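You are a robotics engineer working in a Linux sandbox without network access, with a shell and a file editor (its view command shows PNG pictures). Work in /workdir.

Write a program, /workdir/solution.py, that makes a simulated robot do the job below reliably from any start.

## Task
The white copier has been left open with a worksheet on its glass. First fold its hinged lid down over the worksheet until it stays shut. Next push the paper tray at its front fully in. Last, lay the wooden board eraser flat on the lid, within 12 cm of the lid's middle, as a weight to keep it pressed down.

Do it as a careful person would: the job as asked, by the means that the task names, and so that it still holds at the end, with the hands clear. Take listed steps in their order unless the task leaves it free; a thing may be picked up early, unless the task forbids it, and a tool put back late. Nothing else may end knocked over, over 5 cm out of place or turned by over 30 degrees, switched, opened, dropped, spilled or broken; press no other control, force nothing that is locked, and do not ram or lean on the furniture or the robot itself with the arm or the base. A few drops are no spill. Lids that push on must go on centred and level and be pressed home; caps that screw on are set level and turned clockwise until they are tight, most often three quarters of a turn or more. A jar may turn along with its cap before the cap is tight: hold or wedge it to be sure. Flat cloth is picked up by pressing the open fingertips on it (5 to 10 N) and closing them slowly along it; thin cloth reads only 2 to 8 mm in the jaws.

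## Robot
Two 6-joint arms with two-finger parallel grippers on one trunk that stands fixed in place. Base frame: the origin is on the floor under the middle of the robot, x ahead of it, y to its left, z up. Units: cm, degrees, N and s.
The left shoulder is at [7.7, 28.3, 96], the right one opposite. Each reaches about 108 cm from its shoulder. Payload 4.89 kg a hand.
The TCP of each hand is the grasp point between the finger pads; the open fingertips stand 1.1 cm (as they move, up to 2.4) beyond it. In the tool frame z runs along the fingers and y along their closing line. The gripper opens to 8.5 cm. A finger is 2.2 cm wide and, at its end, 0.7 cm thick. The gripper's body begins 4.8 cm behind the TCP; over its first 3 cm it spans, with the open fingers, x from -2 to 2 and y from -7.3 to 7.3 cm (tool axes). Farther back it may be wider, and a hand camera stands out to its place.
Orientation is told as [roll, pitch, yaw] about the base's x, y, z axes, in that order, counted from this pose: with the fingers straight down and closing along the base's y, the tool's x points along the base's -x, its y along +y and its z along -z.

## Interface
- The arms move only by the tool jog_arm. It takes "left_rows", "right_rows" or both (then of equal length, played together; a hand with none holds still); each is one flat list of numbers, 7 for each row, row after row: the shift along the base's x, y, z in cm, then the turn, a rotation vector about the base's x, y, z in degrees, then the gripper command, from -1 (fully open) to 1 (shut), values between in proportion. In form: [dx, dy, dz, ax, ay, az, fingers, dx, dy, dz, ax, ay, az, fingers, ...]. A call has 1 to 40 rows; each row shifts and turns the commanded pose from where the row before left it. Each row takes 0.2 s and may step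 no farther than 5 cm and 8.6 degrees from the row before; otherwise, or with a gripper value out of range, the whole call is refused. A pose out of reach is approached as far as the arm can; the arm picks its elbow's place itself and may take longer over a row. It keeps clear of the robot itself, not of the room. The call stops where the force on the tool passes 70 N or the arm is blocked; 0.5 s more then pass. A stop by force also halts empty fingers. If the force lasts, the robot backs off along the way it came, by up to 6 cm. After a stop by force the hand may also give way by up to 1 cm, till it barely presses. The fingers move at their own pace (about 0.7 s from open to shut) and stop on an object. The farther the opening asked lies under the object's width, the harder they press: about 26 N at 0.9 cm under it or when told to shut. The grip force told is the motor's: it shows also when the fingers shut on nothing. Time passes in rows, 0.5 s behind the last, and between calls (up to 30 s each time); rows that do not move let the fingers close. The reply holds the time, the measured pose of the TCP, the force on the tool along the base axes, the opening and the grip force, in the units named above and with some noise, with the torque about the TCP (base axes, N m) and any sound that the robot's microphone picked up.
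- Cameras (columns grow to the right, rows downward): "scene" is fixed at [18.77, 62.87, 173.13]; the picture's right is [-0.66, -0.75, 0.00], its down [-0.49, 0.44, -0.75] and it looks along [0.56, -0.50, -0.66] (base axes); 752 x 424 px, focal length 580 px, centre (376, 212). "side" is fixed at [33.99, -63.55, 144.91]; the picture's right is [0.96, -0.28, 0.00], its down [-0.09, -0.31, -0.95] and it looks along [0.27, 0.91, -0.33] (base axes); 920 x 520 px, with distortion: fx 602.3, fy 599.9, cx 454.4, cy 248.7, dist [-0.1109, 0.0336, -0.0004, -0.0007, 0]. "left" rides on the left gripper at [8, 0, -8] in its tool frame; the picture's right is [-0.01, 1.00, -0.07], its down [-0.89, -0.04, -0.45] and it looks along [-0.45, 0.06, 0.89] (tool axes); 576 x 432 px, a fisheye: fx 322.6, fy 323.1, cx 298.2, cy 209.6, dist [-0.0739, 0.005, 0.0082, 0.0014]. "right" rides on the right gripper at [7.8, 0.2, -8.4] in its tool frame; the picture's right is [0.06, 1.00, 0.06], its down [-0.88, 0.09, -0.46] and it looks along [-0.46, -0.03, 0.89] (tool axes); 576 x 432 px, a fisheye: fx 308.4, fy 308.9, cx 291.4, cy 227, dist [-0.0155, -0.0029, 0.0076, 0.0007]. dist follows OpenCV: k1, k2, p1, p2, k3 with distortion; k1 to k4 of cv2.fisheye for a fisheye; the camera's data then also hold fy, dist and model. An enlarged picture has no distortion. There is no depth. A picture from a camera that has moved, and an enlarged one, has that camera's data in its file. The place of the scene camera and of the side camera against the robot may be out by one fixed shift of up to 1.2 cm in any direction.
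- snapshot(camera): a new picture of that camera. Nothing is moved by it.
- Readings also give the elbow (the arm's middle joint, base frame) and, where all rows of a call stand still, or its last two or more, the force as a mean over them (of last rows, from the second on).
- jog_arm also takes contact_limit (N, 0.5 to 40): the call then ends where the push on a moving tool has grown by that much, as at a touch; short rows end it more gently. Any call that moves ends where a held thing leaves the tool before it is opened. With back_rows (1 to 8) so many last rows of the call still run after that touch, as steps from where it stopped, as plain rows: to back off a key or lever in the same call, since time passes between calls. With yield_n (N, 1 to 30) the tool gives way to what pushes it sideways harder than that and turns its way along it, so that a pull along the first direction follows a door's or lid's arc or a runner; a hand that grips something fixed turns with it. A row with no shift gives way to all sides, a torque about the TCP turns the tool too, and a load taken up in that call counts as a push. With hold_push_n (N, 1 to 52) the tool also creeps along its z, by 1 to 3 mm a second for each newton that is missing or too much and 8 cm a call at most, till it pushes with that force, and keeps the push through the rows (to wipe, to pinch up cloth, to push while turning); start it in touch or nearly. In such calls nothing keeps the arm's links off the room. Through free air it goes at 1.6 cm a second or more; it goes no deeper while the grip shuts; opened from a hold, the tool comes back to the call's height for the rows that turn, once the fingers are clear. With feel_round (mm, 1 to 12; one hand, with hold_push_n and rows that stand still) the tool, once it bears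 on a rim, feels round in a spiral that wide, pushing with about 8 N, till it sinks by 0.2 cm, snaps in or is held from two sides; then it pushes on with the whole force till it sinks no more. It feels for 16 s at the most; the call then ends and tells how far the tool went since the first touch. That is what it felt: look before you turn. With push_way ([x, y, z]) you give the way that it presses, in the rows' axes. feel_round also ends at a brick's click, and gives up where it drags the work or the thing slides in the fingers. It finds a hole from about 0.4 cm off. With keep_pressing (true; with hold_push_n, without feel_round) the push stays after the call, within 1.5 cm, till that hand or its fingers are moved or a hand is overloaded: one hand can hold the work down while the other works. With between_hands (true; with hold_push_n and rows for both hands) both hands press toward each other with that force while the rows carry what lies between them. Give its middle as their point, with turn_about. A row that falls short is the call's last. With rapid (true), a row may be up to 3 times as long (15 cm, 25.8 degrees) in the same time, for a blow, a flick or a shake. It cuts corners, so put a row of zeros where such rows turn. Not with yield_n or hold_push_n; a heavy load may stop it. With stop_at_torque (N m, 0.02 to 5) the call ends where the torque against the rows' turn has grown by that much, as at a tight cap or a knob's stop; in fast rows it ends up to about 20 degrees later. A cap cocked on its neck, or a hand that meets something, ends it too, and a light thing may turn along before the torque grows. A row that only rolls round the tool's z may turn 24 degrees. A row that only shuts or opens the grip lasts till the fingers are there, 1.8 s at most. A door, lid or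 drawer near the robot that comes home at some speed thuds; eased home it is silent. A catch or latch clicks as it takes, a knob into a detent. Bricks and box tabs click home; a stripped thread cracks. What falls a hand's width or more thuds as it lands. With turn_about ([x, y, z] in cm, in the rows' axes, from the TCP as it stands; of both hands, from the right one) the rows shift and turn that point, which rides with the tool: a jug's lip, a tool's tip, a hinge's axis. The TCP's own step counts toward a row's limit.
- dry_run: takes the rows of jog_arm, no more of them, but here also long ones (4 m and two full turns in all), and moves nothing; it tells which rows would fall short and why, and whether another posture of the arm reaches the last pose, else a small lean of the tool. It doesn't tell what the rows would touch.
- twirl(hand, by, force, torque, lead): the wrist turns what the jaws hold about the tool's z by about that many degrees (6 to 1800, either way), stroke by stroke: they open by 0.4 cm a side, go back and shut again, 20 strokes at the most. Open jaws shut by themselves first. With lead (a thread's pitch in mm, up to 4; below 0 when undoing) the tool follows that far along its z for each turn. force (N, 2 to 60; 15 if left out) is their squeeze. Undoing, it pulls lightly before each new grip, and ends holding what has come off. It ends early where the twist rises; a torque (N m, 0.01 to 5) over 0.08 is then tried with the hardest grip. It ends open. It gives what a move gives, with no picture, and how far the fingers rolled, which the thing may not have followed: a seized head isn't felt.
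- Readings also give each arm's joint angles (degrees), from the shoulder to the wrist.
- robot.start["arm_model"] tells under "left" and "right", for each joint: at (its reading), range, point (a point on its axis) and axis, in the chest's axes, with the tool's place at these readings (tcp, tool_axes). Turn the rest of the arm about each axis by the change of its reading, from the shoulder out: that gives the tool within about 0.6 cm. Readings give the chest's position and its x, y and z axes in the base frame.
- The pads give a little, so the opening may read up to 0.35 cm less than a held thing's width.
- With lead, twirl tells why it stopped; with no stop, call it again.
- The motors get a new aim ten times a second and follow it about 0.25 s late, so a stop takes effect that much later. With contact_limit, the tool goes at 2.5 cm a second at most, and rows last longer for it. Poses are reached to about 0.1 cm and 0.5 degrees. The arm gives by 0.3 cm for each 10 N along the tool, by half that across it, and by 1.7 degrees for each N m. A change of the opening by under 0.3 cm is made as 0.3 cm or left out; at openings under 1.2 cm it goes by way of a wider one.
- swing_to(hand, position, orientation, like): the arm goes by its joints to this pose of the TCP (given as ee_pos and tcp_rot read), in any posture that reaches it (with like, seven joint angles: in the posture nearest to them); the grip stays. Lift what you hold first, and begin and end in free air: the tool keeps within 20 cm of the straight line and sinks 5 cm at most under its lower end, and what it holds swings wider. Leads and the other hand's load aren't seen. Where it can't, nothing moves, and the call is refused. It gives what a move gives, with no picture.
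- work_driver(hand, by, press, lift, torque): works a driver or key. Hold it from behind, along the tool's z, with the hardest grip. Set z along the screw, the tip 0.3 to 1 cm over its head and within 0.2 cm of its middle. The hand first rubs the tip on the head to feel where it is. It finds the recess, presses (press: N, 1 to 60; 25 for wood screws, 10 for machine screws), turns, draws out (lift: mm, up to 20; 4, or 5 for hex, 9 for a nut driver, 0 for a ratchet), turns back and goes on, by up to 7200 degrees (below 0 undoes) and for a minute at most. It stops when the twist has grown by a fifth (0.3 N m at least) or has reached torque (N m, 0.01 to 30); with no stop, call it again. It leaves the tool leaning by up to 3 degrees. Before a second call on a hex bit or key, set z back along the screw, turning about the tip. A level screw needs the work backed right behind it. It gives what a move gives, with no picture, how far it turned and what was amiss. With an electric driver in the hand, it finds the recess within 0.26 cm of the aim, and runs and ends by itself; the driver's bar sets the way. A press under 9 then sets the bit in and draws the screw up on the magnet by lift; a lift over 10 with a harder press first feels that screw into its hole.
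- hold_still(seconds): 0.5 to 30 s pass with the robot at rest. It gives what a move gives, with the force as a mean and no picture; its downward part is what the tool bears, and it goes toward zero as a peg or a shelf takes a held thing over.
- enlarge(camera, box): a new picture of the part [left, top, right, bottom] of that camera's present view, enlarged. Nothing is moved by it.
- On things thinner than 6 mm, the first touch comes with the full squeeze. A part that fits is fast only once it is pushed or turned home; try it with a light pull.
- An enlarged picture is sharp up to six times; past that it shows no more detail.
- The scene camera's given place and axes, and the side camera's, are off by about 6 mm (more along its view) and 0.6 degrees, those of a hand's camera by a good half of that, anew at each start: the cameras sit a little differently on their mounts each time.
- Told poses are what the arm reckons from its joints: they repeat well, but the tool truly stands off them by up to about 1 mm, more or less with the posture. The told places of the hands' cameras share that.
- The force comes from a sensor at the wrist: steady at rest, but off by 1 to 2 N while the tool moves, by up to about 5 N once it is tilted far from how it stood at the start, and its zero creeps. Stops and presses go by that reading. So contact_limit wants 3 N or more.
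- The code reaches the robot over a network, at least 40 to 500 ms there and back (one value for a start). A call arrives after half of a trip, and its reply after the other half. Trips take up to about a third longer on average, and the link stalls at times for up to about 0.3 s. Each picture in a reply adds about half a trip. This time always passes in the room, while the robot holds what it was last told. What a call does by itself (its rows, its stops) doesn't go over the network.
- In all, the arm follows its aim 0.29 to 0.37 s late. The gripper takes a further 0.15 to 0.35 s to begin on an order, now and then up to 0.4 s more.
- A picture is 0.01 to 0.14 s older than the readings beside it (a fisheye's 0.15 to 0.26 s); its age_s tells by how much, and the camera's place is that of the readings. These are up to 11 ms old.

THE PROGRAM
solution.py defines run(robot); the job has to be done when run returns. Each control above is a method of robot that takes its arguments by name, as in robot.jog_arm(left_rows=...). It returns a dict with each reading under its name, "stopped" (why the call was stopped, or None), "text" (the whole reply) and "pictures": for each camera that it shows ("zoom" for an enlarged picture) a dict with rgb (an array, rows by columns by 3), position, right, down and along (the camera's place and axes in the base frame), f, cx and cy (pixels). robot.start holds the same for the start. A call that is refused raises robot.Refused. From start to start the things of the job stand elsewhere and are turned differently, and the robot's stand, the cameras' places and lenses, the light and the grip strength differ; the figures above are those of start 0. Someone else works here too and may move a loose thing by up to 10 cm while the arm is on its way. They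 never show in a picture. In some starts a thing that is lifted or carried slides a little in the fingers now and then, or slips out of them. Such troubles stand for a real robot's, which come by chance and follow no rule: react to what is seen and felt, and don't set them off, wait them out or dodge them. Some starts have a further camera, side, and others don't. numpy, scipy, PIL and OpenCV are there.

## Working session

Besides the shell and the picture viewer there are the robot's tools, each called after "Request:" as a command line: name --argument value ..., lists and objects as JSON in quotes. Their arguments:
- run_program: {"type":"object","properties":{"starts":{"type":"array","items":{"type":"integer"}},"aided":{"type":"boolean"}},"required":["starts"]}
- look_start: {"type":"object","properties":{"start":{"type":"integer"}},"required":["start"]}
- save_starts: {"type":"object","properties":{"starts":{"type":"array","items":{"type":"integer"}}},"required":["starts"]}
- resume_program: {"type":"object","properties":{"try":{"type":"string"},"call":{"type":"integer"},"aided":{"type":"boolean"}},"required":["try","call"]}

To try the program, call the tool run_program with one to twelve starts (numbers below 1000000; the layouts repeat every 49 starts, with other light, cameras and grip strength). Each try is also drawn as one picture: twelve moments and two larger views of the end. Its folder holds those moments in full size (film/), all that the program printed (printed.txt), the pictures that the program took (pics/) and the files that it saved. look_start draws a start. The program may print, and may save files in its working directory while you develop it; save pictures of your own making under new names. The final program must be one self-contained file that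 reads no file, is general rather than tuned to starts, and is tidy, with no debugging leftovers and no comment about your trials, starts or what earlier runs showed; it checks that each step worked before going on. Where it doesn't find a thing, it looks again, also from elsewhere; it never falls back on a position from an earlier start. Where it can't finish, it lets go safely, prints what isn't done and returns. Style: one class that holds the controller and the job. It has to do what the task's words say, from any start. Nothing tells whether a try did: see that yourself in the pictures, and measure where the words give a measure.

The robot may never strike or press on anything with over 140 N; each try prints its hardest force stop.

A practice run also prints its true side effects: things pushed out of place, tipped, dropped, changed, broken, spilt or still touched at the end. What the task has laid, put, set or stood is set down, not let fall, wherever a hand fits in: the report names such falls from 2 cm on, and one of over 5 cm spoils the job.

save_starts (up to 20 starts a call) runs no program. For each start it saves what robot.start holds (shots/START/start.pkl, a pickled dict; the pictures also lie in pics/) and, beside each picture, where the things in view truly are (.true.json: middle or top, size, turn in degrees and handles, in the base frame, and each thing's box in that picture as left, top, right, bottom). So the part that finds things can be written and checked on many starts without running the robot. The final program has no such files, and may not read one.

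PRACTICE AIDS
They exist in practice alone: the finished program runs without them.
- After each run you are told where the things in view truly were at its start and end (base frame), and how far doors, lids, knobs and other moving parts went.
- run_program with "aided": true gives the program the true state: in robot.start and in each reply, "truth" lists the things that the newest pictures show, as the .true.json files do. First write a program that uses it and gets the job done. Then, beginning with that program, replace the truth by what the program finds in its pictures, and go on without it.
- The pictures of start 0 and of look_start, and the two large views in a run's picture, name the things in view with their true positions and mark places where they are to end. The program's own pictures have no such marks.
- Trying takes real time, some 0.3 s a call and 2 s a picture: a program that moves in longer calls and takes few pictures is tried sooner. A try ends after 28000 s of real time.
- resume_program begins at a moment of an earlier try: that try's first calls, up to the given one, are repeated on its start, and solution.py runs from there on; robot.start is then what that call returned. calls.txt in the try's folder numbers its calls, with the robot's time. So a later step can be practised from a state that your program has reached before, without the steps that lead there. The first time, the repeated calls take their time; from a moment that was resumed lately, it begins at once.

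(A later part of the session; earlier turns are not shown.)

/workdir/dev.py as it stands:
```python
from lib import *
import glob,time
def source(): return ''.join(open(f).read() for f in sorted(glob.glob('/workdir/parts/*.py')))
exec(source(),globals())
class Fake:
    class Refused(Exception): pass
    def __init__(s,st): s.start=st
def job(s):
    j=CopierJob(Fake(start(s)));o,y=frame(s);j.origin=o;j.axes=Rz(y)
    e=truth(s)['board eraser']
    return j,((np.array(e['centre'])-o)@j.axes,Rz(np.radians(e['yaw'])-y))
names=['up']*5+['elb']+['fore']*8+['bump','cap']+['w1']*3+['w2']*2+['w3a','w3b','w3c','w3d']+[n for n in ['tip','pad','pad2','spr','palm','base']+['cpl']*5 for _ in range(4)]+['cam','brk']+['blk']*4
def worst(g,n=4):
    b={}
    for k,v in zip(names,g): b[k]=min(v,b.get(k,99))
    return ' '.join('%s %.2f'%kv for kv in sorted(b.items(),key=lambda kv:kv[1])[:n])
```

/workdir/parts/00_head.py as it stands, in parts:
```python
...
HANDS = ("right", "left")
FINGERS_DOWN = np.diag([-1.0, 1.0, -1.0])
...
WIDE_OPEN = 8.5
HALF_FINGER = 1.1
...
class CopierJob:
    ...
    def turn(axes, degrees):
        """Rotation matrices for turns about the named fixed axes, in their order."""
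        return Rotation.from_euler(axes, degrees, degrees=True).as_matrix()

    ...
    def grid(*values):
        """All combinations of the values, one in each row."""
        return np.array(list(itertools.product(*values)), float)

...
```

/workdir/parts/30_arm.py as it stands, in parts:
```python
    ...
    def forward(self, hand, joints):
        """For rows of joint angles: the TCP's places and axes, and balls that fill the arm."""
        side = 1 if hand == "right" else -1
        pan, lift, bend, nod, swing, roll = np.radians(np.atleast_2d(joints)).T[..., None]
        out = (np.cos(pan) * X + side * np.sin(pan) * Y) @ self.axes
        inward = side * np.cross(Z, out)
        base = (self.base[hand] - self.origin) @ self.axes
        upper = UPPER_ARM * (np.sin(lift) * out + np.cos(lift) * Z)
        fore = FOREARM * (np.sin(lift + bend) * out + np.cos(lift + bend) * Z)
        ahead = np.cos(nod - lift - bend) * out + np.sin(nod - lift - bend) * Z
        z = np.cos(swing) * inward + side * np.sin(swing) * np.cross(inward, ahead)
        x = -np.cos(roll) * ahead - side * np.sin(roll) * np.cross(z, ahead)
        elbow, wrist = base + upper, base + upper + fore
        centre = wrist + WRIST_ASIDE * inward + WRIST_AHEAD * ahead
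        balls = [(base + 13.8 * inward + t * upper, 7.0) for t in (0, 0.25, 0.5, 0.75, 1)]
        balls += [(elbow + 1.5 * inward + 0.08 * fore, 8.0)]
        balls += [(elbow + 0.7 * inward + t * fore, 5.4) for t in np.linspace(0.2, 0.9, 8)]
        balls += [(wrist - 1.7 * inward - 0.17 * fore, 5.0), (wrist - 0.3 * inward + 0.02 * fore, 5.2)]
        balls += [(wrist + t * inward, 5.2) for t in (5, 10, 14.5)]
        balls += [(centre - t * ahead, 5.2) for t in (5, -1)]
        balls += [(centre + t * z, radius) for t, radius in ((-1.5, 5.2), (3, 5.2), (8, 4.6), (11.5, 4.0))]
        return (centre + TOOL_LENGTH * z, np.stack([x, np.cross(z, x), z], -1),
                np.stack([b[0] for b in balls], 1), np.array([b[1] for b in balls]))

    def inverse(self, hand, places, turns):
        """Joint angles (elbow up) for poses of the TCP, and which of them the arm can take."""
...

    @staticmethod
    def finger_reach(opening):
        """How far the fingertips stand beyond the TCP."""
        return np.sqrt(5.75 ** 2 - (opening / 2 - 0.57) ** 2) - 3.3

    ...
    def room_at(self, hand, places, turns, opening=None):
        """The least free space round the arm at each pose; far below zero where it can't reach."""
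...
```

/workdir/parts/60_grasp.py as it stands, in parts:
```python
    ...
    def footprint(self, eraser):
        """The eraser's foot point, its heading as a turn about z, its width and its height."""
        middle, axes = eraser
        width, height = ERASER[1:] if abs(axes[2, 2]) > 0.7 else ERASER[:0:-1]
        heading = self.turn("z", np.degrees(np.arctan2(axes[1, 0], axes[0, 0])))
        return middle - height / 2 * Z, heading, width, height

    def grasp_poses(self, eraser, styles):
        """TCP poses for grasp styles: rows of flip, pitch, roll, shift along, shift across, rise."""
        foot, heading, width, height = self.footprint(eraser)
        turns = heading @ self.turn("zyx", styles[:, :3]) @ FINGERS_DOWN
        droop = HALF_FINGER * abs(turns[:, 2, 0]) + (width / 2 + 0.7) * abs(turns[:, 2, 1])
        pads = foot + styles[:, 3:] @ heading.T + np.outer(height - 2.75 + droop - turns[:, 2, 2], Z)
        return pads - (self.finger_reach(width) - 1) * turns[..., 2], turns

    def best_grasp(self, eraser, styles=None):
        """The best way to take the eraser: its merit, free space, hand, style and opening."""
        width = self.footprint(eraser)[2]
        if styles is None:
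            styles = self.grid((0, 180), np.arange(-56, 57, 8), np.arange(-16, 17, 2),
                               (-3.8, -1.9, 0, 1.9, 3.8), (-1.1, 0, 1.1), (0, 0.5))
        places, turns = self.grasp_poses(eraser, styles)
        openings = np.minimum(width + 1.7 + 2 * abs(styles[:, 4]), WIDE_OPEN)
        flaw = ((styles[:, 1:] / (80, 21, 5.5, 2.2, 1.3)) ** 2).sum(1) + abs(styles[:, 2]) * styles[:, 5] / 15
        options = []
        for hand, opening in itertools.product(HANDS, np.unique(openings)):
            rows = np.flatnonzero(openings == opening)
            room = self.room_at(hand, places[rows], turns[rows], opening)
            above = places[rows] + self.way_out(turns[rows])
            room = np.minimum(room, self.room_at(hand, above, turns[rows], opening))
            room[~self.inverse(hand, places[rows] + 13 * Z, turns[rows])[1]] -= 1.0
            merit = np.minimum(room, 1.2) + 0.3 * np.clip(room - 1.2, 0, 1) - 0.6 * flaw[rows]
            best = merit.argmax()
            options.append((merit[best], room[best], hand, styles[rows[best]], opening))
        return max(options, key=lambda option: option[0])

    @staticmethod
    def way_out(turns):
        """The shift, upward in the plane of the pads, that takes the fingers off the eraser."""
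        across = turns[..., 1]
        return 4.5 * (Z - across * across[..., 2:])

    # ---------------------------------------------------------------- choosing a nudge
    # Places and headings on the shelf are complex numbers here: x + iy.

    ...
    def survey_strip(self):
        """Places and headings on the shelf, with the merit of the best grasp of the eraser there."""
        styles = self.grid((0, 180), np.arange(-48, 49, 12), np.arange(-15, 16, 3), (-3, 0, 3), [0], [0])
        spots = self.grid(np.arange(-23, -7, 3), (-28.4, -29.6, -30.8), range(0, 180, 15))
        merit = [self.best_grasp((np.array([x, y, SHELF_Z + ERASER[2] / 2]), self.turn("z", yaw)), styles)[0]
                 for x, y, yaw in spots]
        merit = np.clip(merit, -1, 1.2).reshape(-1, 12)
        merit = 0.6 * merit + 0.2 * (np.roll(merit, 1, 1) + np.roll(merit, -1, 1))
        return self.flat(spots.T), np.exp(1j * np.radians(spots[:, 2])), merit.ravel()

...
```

```bash
cd /workdir && python - <<'E'
s=open('parts/30_arm.py').read()
s=s.replace("t * fore, 5.4)","t * fore, 5.0)").replace("0.08 * fore, 8.0)","0.06 * fore, 7.7)")
open('parts/30_arm.py','w').write(s)
s=open('parts/60_grasp.py').read()
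a=s.index("    def grasp_poses");b=s.index("    @staticmethod\n    def way_out")
s=s[:a]+'''    def grasp_poses(self, eraser, styles):
        """TCP poses and held widths for grasp styles: rows of flip, pitch, roll, shift along, across, up."""
        foot, heading, width, height = self.footprint(eraser)
        turns = heading @ self.turn("zyx", styles[:, :3]) @ FINGERS_DOWN
        roll = np.radians(styles[:, 2])
        spans = width * np.cos(roll) + (height - 0.8) * abs(np.sin(roll))
        tips = styles[:, 3:].copy()
        tips[:, 2] += 0.65 - 0.8 * abs(roll) + HALF_FINGER * abs(turns[:, 2, 0]) + (spans / 2 + 0.7) * abs(np.sin(roll))
        tips[:, 1] += (height / 2 + 0.4 - tips[:, 2]) * np.tan(roll)
        return foot + tips @ heading.T - self.finger_reach(spans)[:, None] * turns[..., 2], turns, spans

    def rate_grasps(self, eraser, styles):
        """The best of these grasps with either hand: its merit, free space, hand, style and opening."""
        places, turns, spans = self.grasp_poses(eraser, styles)
        openings = np.minimum(np.round(2 * (spans + 1.7 + 2 * abs(styles[:, 4]))) / 2, WIDE_OPEN)
        flaw = (((styles[:, 1:] / (80, 24, 5.5, 2.2, 1.3)) ** 2).sum(1) + (styles[:, 2] / 26) ** 6
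                + abs(styles[:, 2]) * (styles[:, 5] / 10 + abs(styles[:, 4]) / 60))
        options = []
        for hand, opening in itertools.product(HANDS, np.unique(openings)):
            rows = np.flatnonzero(openings == opening)
            room = self.room_at(hand, places[rows], turns[rows], opening)
            above = places[rows] + self.way_out(turns[rows])
            room = np.minimum(room, self.room_at(hand, above, turns[rows], opening))
            room[~self.inverse(hand, above + 8.5 * Z, turns[rows])[1]] -= 1.0
            merit = 2 * np.minimum(room, 0.5) + np.clip(room, 0.5, 1.2) + 0.3 * np.clip(room - 1.2, 0, 1) - 1
            merit -= 0.6 * flaw[rows]
            best = merit.argmax()
            options.append((merit[best], room[best], hand, styles[rows[best]], opening))
        return max(options, key=lambda option: option[0])

    def best_grasp(self, eraser):
        styles = self.grid((0, 180), range(-56, 57, 8), range(-24, 25, 3), (-3.6, -1.8, 0, 1.8, 3.6), (-1, 0, 1), (0, 0.5))
        rough = self.rate_grasps(eraser, styles)[3]
        return self.rate_grasps(eraser, rough + self.grid([0], range(-6, 7, 2), np.arange(-2, 2.1, 0.5),
                                                          (-0.5, 0, 0.5), [0], [0]))

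'''+s[b:]
s=s.replace("merit = [self.best_grasp((np","merit = [self.rate_grasps((np").replace("np.clip(merit, -1, 1.2)","np.clip(merit, -1.5, 1.2)")
open('parts/60_grasp.py','w').write(s)
E
time OMP_NUM_THREADS=1 python g8.py 0 1 2| cut -c1-350
```

```text
5/0 (-11.5 -29.1 -2) m-0.78 r-0.12 |r [30, -20, -25] 8cm| (-17.5 -29.1 -29) m0.72 r1.20 3s
6/0 (-11.5 -26.8 -16) m0.19 r1.19 |l [-120, -20, -32] 9cm| (-14.0 -30.7 -63) m1.49 r2.22 3s
9/0 (-11.1 -31.8 1) m-2.93 r-0.78 |r [-150, -20, -21] 2cm| (-10.4 -31.3 -4) m-2.93 r-0.93 NONE 3s
10/0 (-12.0 -29.7 -3) m-0.79 r-0.00 |r [0, -20, -24] 8cm| (-17.0 -30.0 -36) m0.98 r1.33 2s
12/0 (-15.6 -26.3 6) m-1.77 r-0.36 |l [-120, -40, -28] 9cm| (-23.4 -27.3 21) m1.16 r2.21 3s
20/0 (-16.9 -27.8 -14) m-1.87 r-0.46 |r [30, 0, -23] 8cm| (-20.1 -27.2 -42) m0.14 r0.68 |r [-90, -60, -23] 5cm| (-16.3 -28.9 -41) m0.71 r1.08 4s
21/0 (-9.1 -29.2 -89) m0.41 r1.83 NONE 2s
22/0 (-13.1 -27.6 -8) m-1.01 r-0.17 |r [-120, -20, -27] 8cm| (-20.1 -28.4 1) m0.65 r0.88 4s
23/0 (-15.8 -30.8 5) m0.40 r0.59 |r [0, 0, -24] 9cm| (-22.2 -31.2 -28) m1.14 r1.33 2s
24/0 (-18.1 -28.6 43) m-1.60 r-0.12 |r [0, -20, -20] 6cm| (-20.8 -27.2 14) m0.75 r1.74 3s
30/0 (-15.9 -26.9 9) m-2.65 r-0.98 |r [-150, -50, -25] 7cm| (-11.5 -27.4 35) m0.09 r0.68 |r [-150, 0, -24] 2cm| (-11.0 -27.4 41) m0.51 r0.90 4s
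32/0 (-13.6 -28.3 6) m-2.21 r-0.78 |r [-150, -30, -24] 9cm| (-19.1 -28.5 -32) m0.16 r0.79 |r [-90, -60, -23] 3cm| (-17.4 -29.9 -33) m0.61 r1.14 4s
34/0 (-17.0 -27.4 10) m0.36 r0.78 |r [-90, -10, -28] 8cm| (-23.3 -29.1 30) m1.26 r1.59 5s
4/1 (-13.7 -29.4 10) m0.47 r0.70 |r [-120, -10, -27] 9cm| (-20.0 -30.7 43) m1.37 r1.94 4s
5/1 (-15.3 -26.8 -1) m-2.89 r-1.18 |r [120, -50, -25] 8cm| (-10.8 -27.8 26) m-0.12 r0.47 |r [-120, -20, -26] 2cm| (-10.1 -27.7 29) m-0.17 r0.36 |r [90, -20, -25] 2cm| (-10.9 -27.4 32) m0.09 r0.63 |r [-120, -20, -26] 2cm| (-10.5 -27.4 34) m0.17 r0.57 NONE 7s
9/1 (-11.7 -28.3 31) m-2.71 r-0.72 |r [0, -30, -21] 4cm| (-12.8 -27.3 14) m-2.89 r-0.74 |r [30, -20, -21] 4cm| (-13.6 -26.8 4) m-1.76 r-0.31 |l [-150, -30, -23] 2cm| (-13.8 -26.7 -2) m-2.95 r-0.90 NONE 5s
15/1 (-10.8 -30.6 45) m-0.17 r1.95 |r [-150, -60, -27] 9cm| (-13.5 -27.3 0) m-0.87 r-0.12 NONE 3s
16/1 (-20.8 -29.3 -8) m-0.77 r-0.01 |r [-120, -20, -25] 9cm| (-13.6 -31.0 -32) m1.05 r1.22 4s
18/1 (-14.3 -31.2 26) m0.38 r1.34 |r [-150, -40, -27] 5cm| (-15.5 -29.4 2) m0.66 r0.80 2s
23/1 (-10.8 -29.6 -18) m0.17 r0.65 |r [0, -20, -24] 5cm| (-13.9 -29.6 -36) m0.98 r1.29 3s
24/1 (-14.6 -31.1 26) m-3.48 r-0.83 NONE 3s
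3/2 (-12.9 -27.6 -0) m0.41 r0.65 |l [90, 0, -30] 6cm| (-8.0 -29.4 -2) m1.29 r1.93 4s
4/2 (-18.2 -26.7 5) m-1.46 r-0.22 |r [-90, -10, -27] 7cm| (-23.4 -27.0 27) m0.91 r1.71 4s
8/2 (-10.0 -29.2 17) m-1.15 r-0.07 NONE 3s
9/2 (-14.9 -30.7 -72) m-0.05 r0.53 |r [-150, -20, -20] 3cm| (-13.6 -31.6 -57) m-0.14 r0.47 |l [-150, -30, -24] 2cm| (-13.4 -31.1 -62) m-0.35 r0.29 NONE 4s
13/2 (-20.3 -30.6 11) m0.20 r0.54 |r [-150, 0, -24] 6cm| (-16.5 -31.1 32) m1.03 r1.19 3s
17/2 (-13.9 -31.3 18) m0.18 r0.60 |r [30, 0, -23] 3cm| (-14.3 -30.3 30) m0.59 r1.07 3s
18/2 (-10.7 -28.9 -80) m-7.73 r-2.73 NONE 2s
20/2 (-20.2 -27.7 27) m-0.96 r0.06 |r [-150, -50, -23] 9cm| (-16.9 -30.8 75) m0.93 r1.28 3s
24/2 (-15.7 -28.7 17) m-2.00 r-0.08 |r [0, -20, -20] 4cm| (-16.5 -27.8 2) m-0.47 r0.35 NONE 4s
32/2 (-18.9 -28.1 -32) m-0.16 r0.46 |r [-90, -60, -24] 3cm| (-16.8 -28.8 -34) m0.34 r0.91 |r [-60, -40, -24] 2cm| (-16.3 -28.6 -42) m0.66 r1.21 4s
34/2 (-12.5 -27.4 4) m-0.39 r0.28 |r [90, 0, -28] 8cm| (-10.9 -31.2 44) m1.46 r2.17 4s
real	1m7.671s
user	2m9.421s
sys	0m2.154s
```

```bash
cd /workdir && ls && cat parts/00_head.py parts/30_arm.py parts/40_motion.py
```

```text
aided_tail.py
base.py
dev.py
fitpush.py
g1.py
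g2.py
g3.py
g4.py
g5.py
g6.py
g7.py
g8.py
kin.py
lib.py
mont.py
parts
pics
probe_tail.py
runs
shots
solution.py
start0
summ.py
t.py
v
"""Shut the copier's lid, push its paper tray in and lay the board eraser on the lid.

The copier is found in the pictures, and all planning is done in its own frame: the origin is on
the lid's hinge, x runs from the copier's front to its back, y to the left and z up (cm, degrees).
"""
import itertools

import cv2
import numpy as np
from scipy.ndimage import map_coordinates
from scipy.optimize import least_squares, minimize
from scipy.spatial.transform import Rotation

X, Y, Z = np.eye(3)
HANDS = ("right", "left")
FINGERS_DOWN = np.diag([-1.0, 1.0, -1.0])

# The arms and their grippers.
UPPER_ARM, FOREARM, WRIST_ASIDE, WRIST_AHEAD, TOOL_LENGTH = 42.5, 39.2, 13.4, 10.0, 24.2
JOINTS_LOW = np.array([-160.0, -50.0, 16.0, -55.0, 35.0, -170.0])
JOINTS_HIGH = np.array([160.0, 105.0, 146.0, 260.0, 135.0, 170.0])
CM_PER_DEGREE = np.array([1.2, 1.2, 0.9, 0.45, 0.4, 0.15])
WIDE_OPEN = 8.5
HALF_FINGER = 1.1
TIP_RADIUS = 1.2  # of the two fingertips, shut
NUDGE_HOVER = 4.0
LEAST_ROOM = 0.45

# The copier's build.
DECK_Z = -2.45
GLASS = (-23.9, -1.4, -19.0, 11.0)
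COPY_KEY = np.array([-22.5, 17.2, -1.8])
LID_LENGTH, LID_THICKNESS, LID_SIDES = 28.6, 1.8, (-21.5, 13.5)
LID_MIDDLE = np.array([-14.4, -4.0, 0.0])
TRAY_FRONT_X, TRAY_HALF_WIDTH = -34.0, 12.6
TRAY_HANDLE = np.array([-35.6, 0.0, -10.5])
SHELF_Z = -12.2
STRIP = (-27.0, 2.5, -33.7, -21.5)  # the free shelf top to the right of the copier

# What stands round it, as boxes: x from, to, y from, to, z from, to.
COPIER_BOX = (-28.7, 1.0, -21.5, 21.5, -40.0, 0.0)
ROOM = np.array([
    COPIER_BOX,
    (-36.0, -28.0, -13.0, 13.0, -9.3, -8.6),       # output shelf
    (-29.5, 9.0, -33.7, 45.0, -200.0, -13.7),      # shelf, lowered to let the fingertips near
    (-29.0, 9.0, 23.0, 200.0, -200.0, 6.0),        # things on the left
    (3.0, 90.0, -200.0, 200.0, -200.0, 200.0),     # back wall
    (-0.5, 9.0, -34.0, -25.0, -20.0, 4.5),         # plug
    (-1.5, 9.0, 42.0, 200.0, 14.0, 200.0),         # picture on the back wall
    (-57.5, 90.0, -200.0, -43.1, -200.0, 200.0),   # side wall
    (-42.3, -6.2, -60.0, -40.4, 26.4, 200.0),      # pictures on the side wall
    (-34.0, -15.0, -60.0, -34.5, -200.0, -12.5),   # bag
    (-74.0, 0.0, -200.0, -49.0, -200.0, 200.0),    # window bay
    (-92.0, 0.0, -200.0, -62.0, -200.0, 200.0),
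    (-200.0, 0.0, -200.0, -80.0, -200.0, 200.0),
])
TRUNK = np.array([(-16.0, 19.0, -58.0, 58.0, 0.0, 82.0), (-19.0, 0.0, -9.0, 9.0, 0.0, 190.0)])

# The eraser: a wooden block on a felt pad.
ERASER = np.array([11.0, 4.6, 3.4])
FELT, EDGE_RADIUS = 1.2, 0.5
DRAG_RADIUS = 4.8  # how far from its middle the friction under it acts


class CopierJob:
    """The controller of both arms and the job that they do."""

    def __init__(self, robot):
        self.robot = robot
        self.reading = robot.start
        self.origin, self.axes = np.zeros(3), np.eye(3)
        chest = np.array(robot.start["chest position"])
        self.base = {h: chest + robot.start["arm_model"][h]["point"][0] for h in HANDS}
        self.opening = {h: min(robot.start[h + "_opening"], WIDE_OPEN) for h in HANDS}
        self.asked = dict(self.opening)
        self.mount = {}
        for hand in HANDS:
            picture, (place, turn) = robot.start["pictures"][hand], self.pose(hand)
            self.mount[hand] = ((picture["position"] - place) @ turn, picture["along"] @ turn)
        self.camera_error = {name: np.zeros(6) for name in robot.start["pictures"]}
        self.lid_angle = self.tray_out = 0.0
        self.eraser = self.felt_height = self.strip = None
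        self.held, self.loose = {}, []
        self.random = np.random.default_rng(0)

    # ---------------------------------------------------------------- geometry

    @staticmethod
    def turn(axes, degrees):
        """Rotation matrices for turns about the named fixed axes, in their order."""
        return Rotation.from_euler(axes, degrees, degrees=True).as_matrix()

    @staticmethod
    def grid(*values):
        """All combinations of the values, one in each row."""
        return np.array(list(itertools.product(*values)), float)

    @staticmethod
    def box_distance(points, boxes):
        """The signed distance from each point to the nearest of the boxes."""
        x, y, z = np.moveaxis(points, -1, 0).astype(np.float32, order="C")
        nearest = np.full(x.shape, np.inf, np.float32)
        for x0, x1, y0, y1, z0, z1 in np.asarray(boxes, np.float32):
            out = [np.maximum(lo - v, v - hi) for v, lo, hi in ((x, x0, x1), (y, y0, y1), (z, z0, z1))]
            inside = np.minimum(np.maximum(np.maximum(out[0], out[1]), out[2]), 0)
            nearest = np.minimum(nearest, np.sqrt(sum(np.maximum(o, 0) ** 2 for o in out)) + inside)
        return nearest.astype(float)

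    # ---------------------------------------------------------------- the arms' model

    def pose(self, hand):
        """The TCP's measured place and axes."""
        place = (np.array(self.reading[hand + "_ee_pos"]) - self.origin) @ self.axes
        return place, self.axes.T @ self.turn("xyz", self.reading[hand + "_tcp_rot"]) @ FINGERS_DOWN

    def joints(self, hand):
        return np.delete(np.array(self.reading[hand + "_joint angles"], float), 2)

    def force(self, hand):
        return np.array(self.reading[hand + "_ft_force"]) @ self.axes

    def forward(self, hand, joints):
        """For rows of joint angles: the TCP's places and axes, and balls that fill the arm."""
        side = 1 if hand == "right" else -1
        pan, lift, bend, nod, swing, roll = np.radians(np.atleast_2d(joints)).T[..., None]
        out = (np.cos(pan) * X + side * np.sin(pan) * Y) @ self.axes
        inward = side * np.cross(Z, out)
        base = (self.base[hand] - self.origin) @ self.axes
        upper = UPPER_ARM * (np.sin(lift) * out + np.cos(lift) * Z)
        fore = FOREARM * (np.sin(lift + bend) * out + np.cos(lift + bend) * Z)
        ahead = np.cos(nod - lift - bend) * out + np.sin(nod - lift - bend) * Z
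        z = np.cos(swing) * inward + side * np.sin(swing) * np.cross(inward, ahead)
        x = -np.cos(roll) * ahead - side * np.sin(roll) * np.cross(z, ahead)
        elbow, wrist = base + upper, base + upper + fore
        centre = wrist + WRIST_ASIDE * inward + WRIST_AHEAD * ahead
        balls = [(base + 13.8 * inward + t * upper, 7.0) for t in (0, 0.25, 0.5, 0.75, 1)]
        balls += [(elbow + 1.5 * inward + 0.06 * fore, 7.7)]
        balls += [(elbow + 0.7 * inward + t * fore, 5.0) for t in np.linspace(0.2, 0.9, 8)]
        balls += [(wrist - 1.7 * inward - 0.17 * fore, 5.0), (wrist - 0.3 * inward + 0.02 * fore, 5.2)]
        balls += [(wrist + t * inward, 5.2) for t in (5, 10, 14.5)]
        balls += [(centre - t * ahead, 5.2) for t in (5, -1)]
        balls += [(centre + t * z, radius) for t, radius in ((-1.5, 5.2), (3, 5.2), (8, 4.6), (11.5, 4.0))]
        return (centre + TOOL_LENGTH * z, np.stack([x, np.cross(z, x), z], -1),
                np.stack([b[0] for b in balls], 1), np.array([b[1] for b in balls]))

    def inverse(self, hand, places, turns):
        """Joint angles (elbow up) for poses of the TCP, and which of them the arm can take."""
        side = 1 if hand == "right" else -1
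        places = np.atleast_2d(places)
        turns = self.axes @ np.broadcast_to(turns, (len(places), 3, 3))
        x, z = turns[..., 0], turns[..., 2]
        centre = places @ self.axes.T + self.origin - self.base[hand] - TOOL_LENGTH * z
        aside = WRIST_ASIDE / np.hypot(centre[:, 0], centre[:, 1])
        pan = side * np.arctan2(centre[:, 1], centre[:, 0]) - np.arcsin(np.minimum(aside, 1))
        out = np.outer(np.cos(pan), X) + np.outer(side * np.sin(pan), Y)
        inward = side * np.cross(Z, out)
        ahead = side * np.cross(z, inward)
        ahead /= np.linalg.norm(ahead, axis=1, keepdims=True) + 1e-9
        wrist = centre - WRIST_AHEAD * ahead
        far, high = (wrist * out).sum(1), wrist[:, 2]
        cosine = (far ** 2 + high ** 2 - UPPER_ARM ** 2 - FOREARM ** 2) / (2 * UPPER_ARM * FOREARM)
        bend = np.arccos(np.clip(cosine, -1, 1))
        lift = np.arctan2(far, high) - np.arctan2(FOREARM * np.sin(bend), UPPER_ARM + FOREARM * np.cos(bend))
        nod = lift + bend + np.arctan2(ahead[:, 2], (ahead * out).sum(1))
        swing = np.arccos(np.clip((z * inward).sum(1), -1, 1))
        roll = side * np.arctan2((np.cross(x, ahead) * z).sum(1), -(x * ahead).sum(1))
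        joints = np.degrees(np.stack([pan, lift, bend, nod, swing, roll], 1))
        return joints, (aside < 0.6) & np.all((joints > JOINTS_LOW) & (joints < JOINTS_HIGH), 1)

    @staticmethod
    def finger_reach(opening):
        """How far the fingertips stand beyond the TCP."""
        return np.sqrt(5.75 ** 2 - (opening / 2 - 0.57) ** 2) - 3.3

    def hand_balls(self, hand, opening):
        """Balls (x, y, z, radius in the tool frame) that outline the gripper and what it holds."""
        half, tip = opening / 2, self.finger_reach(opening)
        swung = np.arccos((half - 0.57) / 5.75) - 0.872
        knuckle = np.array([3.06 + 3.18 * np.cos(swung - 0.13), -8.35 + 3.18 * np.sin(swung - 0.13)])
        joint = np.array([half + 2.55, tip - 5.1])
        quarter = [(HALF_FINGER, half + 0.75, tip, 0), (0.6, half + 1.0, tip - 1.3, 0.45),
                   (0.7, half + 1.1, tip - 3.3, 0.5), (1.1, half + 0.75, tip - 4.45, 0.6),
                   (0, 1.2, -6.6, 2.0), (0.8, 2.0, -8.8, 2.3)]
        quarter += [(0.85, *(joint + t * (knuckle - joint)), 0.62) for t in np.linspace(0, 1, 5)]
        balls = [(a * x, b * y, z, r) for x, y, z, r in quarter for a in (-1, 1) for b in (-1, 1)]
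        lens, along = self.mount[hand]
        balls += [(*(lens - 1.9 * along), 2.1), (5.8, 0, -11.2, 1.3)]
        balls += [(-4.15, y, z, 1.3) for y in (-1.4, 1.4) for z in (-9.0, -11.6)]
        if hand in self.held:
            middle, axes = self.held[hand]
            outline = self.grid((-1, -0.5, 0, 0.5, 1), (-1, 1), (-1, 1)) * ERASER / 2
            balls += [(*point, 0) for point in middle + outline @ axes.T]
        return np.array(balls)

    def bulk(self, hand, joints):
        """A coarse set of balls for a whole arm with its hand."""
        place, turn, centres, radii = self.forward(hand, joints)
        ends = [place + turn @ point for point in ((0, 0, -4), self.mount[hand][0])]
        return np.concatenate([centres, np.stack(ends, 1)], 1), np.append(radii, (7.5, 3.5))

    def gaps(self, hand, joints, opening=None, other=None):
        """The free space round each ball of the arm; other is the other arm's bulk, if it counts."""
        place, turn, centres, radii = self.forward(hand, joints)
        balls = self.hand_balls(hand, self.opening[hand] if opening is None else opening)
        centres = np.concatenate([centres, place[:, None] + balls[:, :3] @ turn.transpose(0, 2, 1)], 1)
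        tray = (TRAY_HANDLE[0] - self.tray_out, -28, -13, 13, SHELF_Z, -9.8)
        gaps = np.minimum(self.box_distance(centres, [*ROOM, tray, *([] if other is None else self.loose)]),
                          self.box_distance(centres @ self.axes.T + self.origin, TRUNK))
        if self.lid_angle:
            lid = (-LID_LENGTH - 1.5, 0, *LID_SIDES, -LID_THICKNESS - 0.5, 0.5)
            gaps = np.minimum(gaps, self.box_distance(centres @ self.turn("y", self.lid_angle), [lid]))
        gaps -= np.append(radii, balls[:, 3])
        if other is None:
            return gaps
        (own, own_radii), (theirs, their_radii) = self.bulk(hand, joints), other
        flat = theirs.reshape(-1, 3)
        squares = (own ** 2).sum(-1)[..., None] + (flat ** 2).sum(-1) - 2 * own @ flat.T
        apart = (np.sqrt(np.maximum(squares, 0)) - np.tile(their_radii, len(theirs))).min(-1)
        return np.concatenate([gaps, apart - own_radii - 3.0], 1)

    def room_at(self, hand, places, turns, opening=None):
        """The least free space round the arm at each pose; far below zero where it can't reach."""
        joints, possible = self.inverse(hand, places, turns)
        room = np.full(len(joints), -99.0)
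        if possible.any():
            room[possible] = self.gaps(hand, joints[possible], opening).min(1)
        return room

    # ---------------------------------------------------------------- planning and moving

    @staticmethod
    def other(hand):
        return "left" if hand == "right" else "right"

    @staticmethod
    def resample(path, spacing):
        """The path through joint space in even steps; the spacing may differ from leg to leg."""
        legs = np.linalg.norm(np.diff(path, axis=0) * CM_PER_DEGREE, axis=1)
        along = np.append(0, np.cumsum(legs / spacing + 1e-9))
        marks = np.linspace(0, along[-1], int(np.ceil(along[-1])) + 2)
        return np.stack([np.interp(marks, along, angles) for angles in np.transpose(path)], 1)

    def relax(self, hand, path, other, berth):
        """Bend a path, with its ends fixed, till it keeps the berth from all things where it can."""
        first = path * CM_PER_DEGREE
        tangent = first[2:] - first[:-2]
        tangent /= np.linalg.norm(tangent, axis=1, keepdims=True) + 1e-9
        probes = np.vstack([np.zeros(6), 0.02 * np.eye(6)])

        def across(vectors):
            return vectors - tangent * (vectors * tangent).sum(1, keepdims=True)

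        def crowding(joints):
            gaps = self.gaps(hand, joints, other=other)
            least = gaps.min(1)
            least -= 0.15 * np.log(np.exp((least[:, None] - gaps) / 0.15).sum(1))
            beyond = np.maximum(JOINTS_LOW - joints, 0) + np.maximum(joints - JOINTS_HIGH, 0)
            return (4 * np.maximum(2 - least, 0) ** 2 + 0.08 * np.maximum(berth - least, 0) ** 2
                    + (beyond ** 2).sum(1))

        def cost(values):
            shift = across(values.reshape(-1, 6))
            tried = (first[1:-1] + shift)[:, None] + probes
            crowd = crowding(tried.reshape(-1, 6) / CM_PER_DEGREE).reshape(-1, 7)
            steps = np.diff(np.pad(shift, ((1, 1), (0, 0))), axis=0)
            slope = (crowd[:, 1:] - crowd[:, :1]) / 0.02 - np.diff(steps, axis=0) + 0.01 * shift
            return crowd[:, 0].sum() + 0.5 * (steps ** 2).sum() + 0.005 * (shift ** 2).sum(), across(slope).ravel()

        found = minimize(cost, np.zeros(tangent.size), jac=True, method="L-BFGS-B", options={"maxfun": 50})
        return (first + np.pad(across(found.x.reshape(-1, 6)), ((1, 1), (0, 0)))) / CM_PER_DEGREE

    def gate(self, hand, joints):
        """For a hand down beside the copier, the postures that lead it up and out over the lid."""
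        place, turn = (value[0] for value in self.forward(hand, joints)[:2])
        if place[1] > LID_SIDES[0] or place[0] < -36 or place[2] > 12:
            return []
        way, possible = self.inverse(hand, [(*place[:2], max(place[2], 4)), (place[0] - 3, -18, 10)], turn)
        return list(way[possible])

    def plan(self, hand, goal, vias=None, berth=8.0):
        """A clear path of joint angles from where the arm is to the goal."""
        start = self.joints(hand)
        other = self.bulk(self.other(hand), self.joints(self.other(hand)))
        enough = min(self.gaps(hand, [start, goal], other=other).min(), 1.8) - 0.3
        out, back = self.gate(hand, start), self.gate(hand, goal)[::-1]
        detours = ([start, *out][-1] + [*back, goal][0]) / 2 + self.random.normal((0, -25, 10, -15, 0, 0), 12, (7, 6))
        routes = [[], *[out + back] * bool(out or back),
                  *([*out, detour, *back] for detour in np.clip(detours, JOINTS_LOW, JOINTS_HIGH))]
        tried = []
        for route in routes[bool(out) != bool(back):] if vias is None else [vias]:
            path = self.relax(hand, self.resample([start, *route, goal], 3.0), other, berth)
            tried.append((self.gaps(hand, self.resample(path, 0.7), other=other).min(), path))
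            if tried[-1][0] >= enough:
                break
        room, path = max(tried, key=lambda option: option[0])
        if room < min(enough, 0.25):
            raise RuntimeError(f"the {hand} arm has no clear way")
        return path

    def rows(self, hand, places, turns):
        """The rows that take the hand from where it is through the poses."""
        place, turn = self.pose(hand)
        turns = np.concatenate([[turn], np.broadcast_to(turns, (len(places), 3, 3))])
        shifts = np.diff(np.vstack([place, places]), axis=0)
        spins = Rotation.from_matrix(turns[1:] @ turns[:-1].transpose(0, 2, 1)).as_rotvec(degrees=True)
        grip = np.full(len(places), 1 - 2 * self.asked[hand] / WIDE_OPEN)
        return {hand + "_rows": np.column_stack([shifts @ self.axes.T, spins @ self.axes.T, grip]).ravel().tolist()}

    def jog(self, hand, places, turns, check=False, **options):
        """Go through the poses, a row for each. Returns why the arm was stopped, or None."""
        turns = np.broadcast_to(turns, (len(places), 3, 3))
        for part in np.array_split(np.arange(len(places)), -(-len(places) // 40)):
            rows = self.rows(hand, places[part], turns[part])
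            if check and "fall short" in self.robot.dry_run(**rows)["text"]:
                return "the pose is out of reach"
            self.reading = self.robot.jog_arm(**rows, **options)
            self.opening[hand] = float(np.clip(self.reading[hand + "_opening"], 0, WIDE_OPEN))
            if self.reading["stopped"]:
                return self.reading["stopped"]
        return None

    def follow(self, hand, path, **options):
        """Follow a path of joint angles, the slower the less room there is."""
        fine = self.resample(path, 0.5)
        places, turns = self.forward(hand, fine)[:2]
        legs = np.linalg.norm(np.diff(fine, axis=0) * CM_PER_DEGREE, axis=1) + 1e-6
        spins = np.degrees(Rotation.from_matrix(turns[1:] @ turns[:-1].transpose(0, 2, 1)).magnitude())
        travel = np.max([np.linalg.norm(np.diff(places, axis=0), axis=1), spins / 2.1, legs / 1.6], 0)
        pace = np.clip(0.45 * self.gaps(hand, fine).min(1)[1:], 0.5, 3.2)
        return self.jog(hand, *self.forward(hand, self.resample(fine, pace * legs / travel)[1:])[:2],
                        check=True, **options)

    def go_joints(self, hand, goal):
        stopped = self.follow(hand, self.plan(hand, goal))
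        if stopped or np.linalg.norm(self.pose(hand)[0] - self.forward(hand, goal)[0][0]) > 1.5:
            raise RuntimeError(f"the {hand} arm did not arrive ({stopped})")

    def go(self, hand, place, turn):
        """Take the hand to a pose through free air."""
        self.go_joints(hand, self.inverse(hand, place, turn)[0][0])

    def between(self, start, end, count):
        """So many poses on the straight way from one pose to another, without the first."""
        share = np.arange(1, count + 1)[:, None] / count
        spin = Rotation.from_matrix(end[1] @ start[1].T).as_rotvec()
        return start[0] + share * (end[0] - start[0]), Rotation.from_rotvec(share * spin).as_matrix() @ start[1]

    def line(self, hand, place, turn=None, step=0.8, **options):
        """Move straight to a pose, by step cm a row. Returns why the arm was stopped, or None."""
        start = self.pose(hand)
        turn = start[1] if turn is None else turn
        spin = np.degrees(Rotation.from_matrix(turn @ start[1].T).magnitude())
        count = int(max(np.linalg.norm(place - start[0]), spin / 2.5) / step) + 1
        return self.jog(hand, *self.between(start, (place, turn), count), **options)

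    def shift(self, hand, by, **options):
        return self.line(hand, self.pose(hand)[0] + by, **options)

    def set_jaws(self, hand, opening, rows=1):
        """Ask for an opening, reached evenly over so many rows, and wait for the fingers."""
        if abs(opening - self.asked[hand]) < 0.05:
            return
        ramp = np.append(np.linspace(self.opening[hand], opening, rows + 1)[1:], [opening] * 3)
        self.asked[hand] = opening
        flat = np.column_stack([np.zeros((len(ramp), 6)), 1 - 2 * ramp / WIDE_OPEN]).ravel().tolist()
        self.reading = self.robot.jog_arm(**{hand + "_rows": flat})
        self.opening[hand] = float(np.clip(self.reading[hand + "_opening"], 0, WIDE_OPEN))

    def make_way(self, hand, postures):
        """Park the other arm where it is well clear of these postures of the working one."""
        idle = self.other(hand)
        needed, now = self.bulk(hand, postures), self.joints(idle)
        room_only = self.gaps(idle, now).shape[1]
        if self.gaps(idle, now, other=needed)[:, room_only:].min() > 7:
            return
        spots = np.array([(pan, lift, bend, lift + bend, 90, np.clip(now[5], -60, 60)) for pan, lift, bend
                          in self.grid(np.arange(-90, 51, 10), (-28, -15), (70, 90, 110))])
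        both = self.bulk(hand, np.vstack([postures, self.joints(hand)]))
        merit = np.minimum(self.gaps(idle, spots, other=both).min(1), 14)
        merit -= 0.02 * np.linalg.norm((spots - now) * CM_PER_DEGREE, axis=1)
        self.go_joints(idle, spots[merit.argmax()])

    def fingertip(self, turns, toward, opening=0.0):
        """From the TCP to the part of the fingertips that leads in a direction."""
        lead = np.clip(12 * (toward @ turns), -1, 1) * (HALF_FINGER, 0 if opening else 0.7, 0)
        return np.einsum("...ij,...j->...i", turns, lead + self.finger_reach(opening) * Z)

    def best_stroke(self, strokes, toward, least):
        """Of strokes (fingertip places, tool axes, drawback) the roomiest: hand, TCP places, axes."""
        options = []
        for hand, (tips, turns, drawback) in itertools.product(HANDS, strokes):
            turns = np.broadcast_to(turns, (len(tips), 3, 3))
            places = tips - self.fingertip(turns, toward)
            joints, possible = self.inverse(hand, places, turns)
            if possible.all():
                gaps = self.gaps(hand, joints, 0.0)
                arm_room = gaps[:, :len(self.forward(hand, joints[0])[3])].min()
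                slack = np.minimum(joints - JOINTS_LOW, JOINTS_HIGH - joints).min()
                merit = 3 * min(gaps.min(), 1.1) + 0.3 * min(arm_room, 7) + 0.06 * min(slack, 12) - drawback
                if gaps.min() > least:
                    options.append((merit + 0.3 * (hand == "right"), hand, places, turns))
        if not options:
            raise RuntimeError("neither arm reaches there")
        return max(options, key=lambda option: option[0])[1:]

    def begin_stroke(self, hand, places, turns):
        self.make_way(hand, self.inverse(hand, places, turns)[0])
        self.set_jaws(hand, 0.0)
        self.go(hand, places[0], turns[0])

    def press_home(self, hand, way, home):
        """Press along a way till it gives no more; returns how far short of home the tip stands."""
        for limit in (12, 22, 32, 40):
            place, turn = self.pose(hand)
            short = home - (place + self.fingertip(turn, way)) @ way
            self.shift(hand, (short + 0.6 + limit / 25) * way, step=0.15, contact_limit=limit)
            place, turn = self.pose(hand)
            before, short = short, home - (place + self.fingertip(turn, way)) @ way
            if short < -0.8 or (short < 0.6 and before - short < 0.15):
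                break
        return short
```

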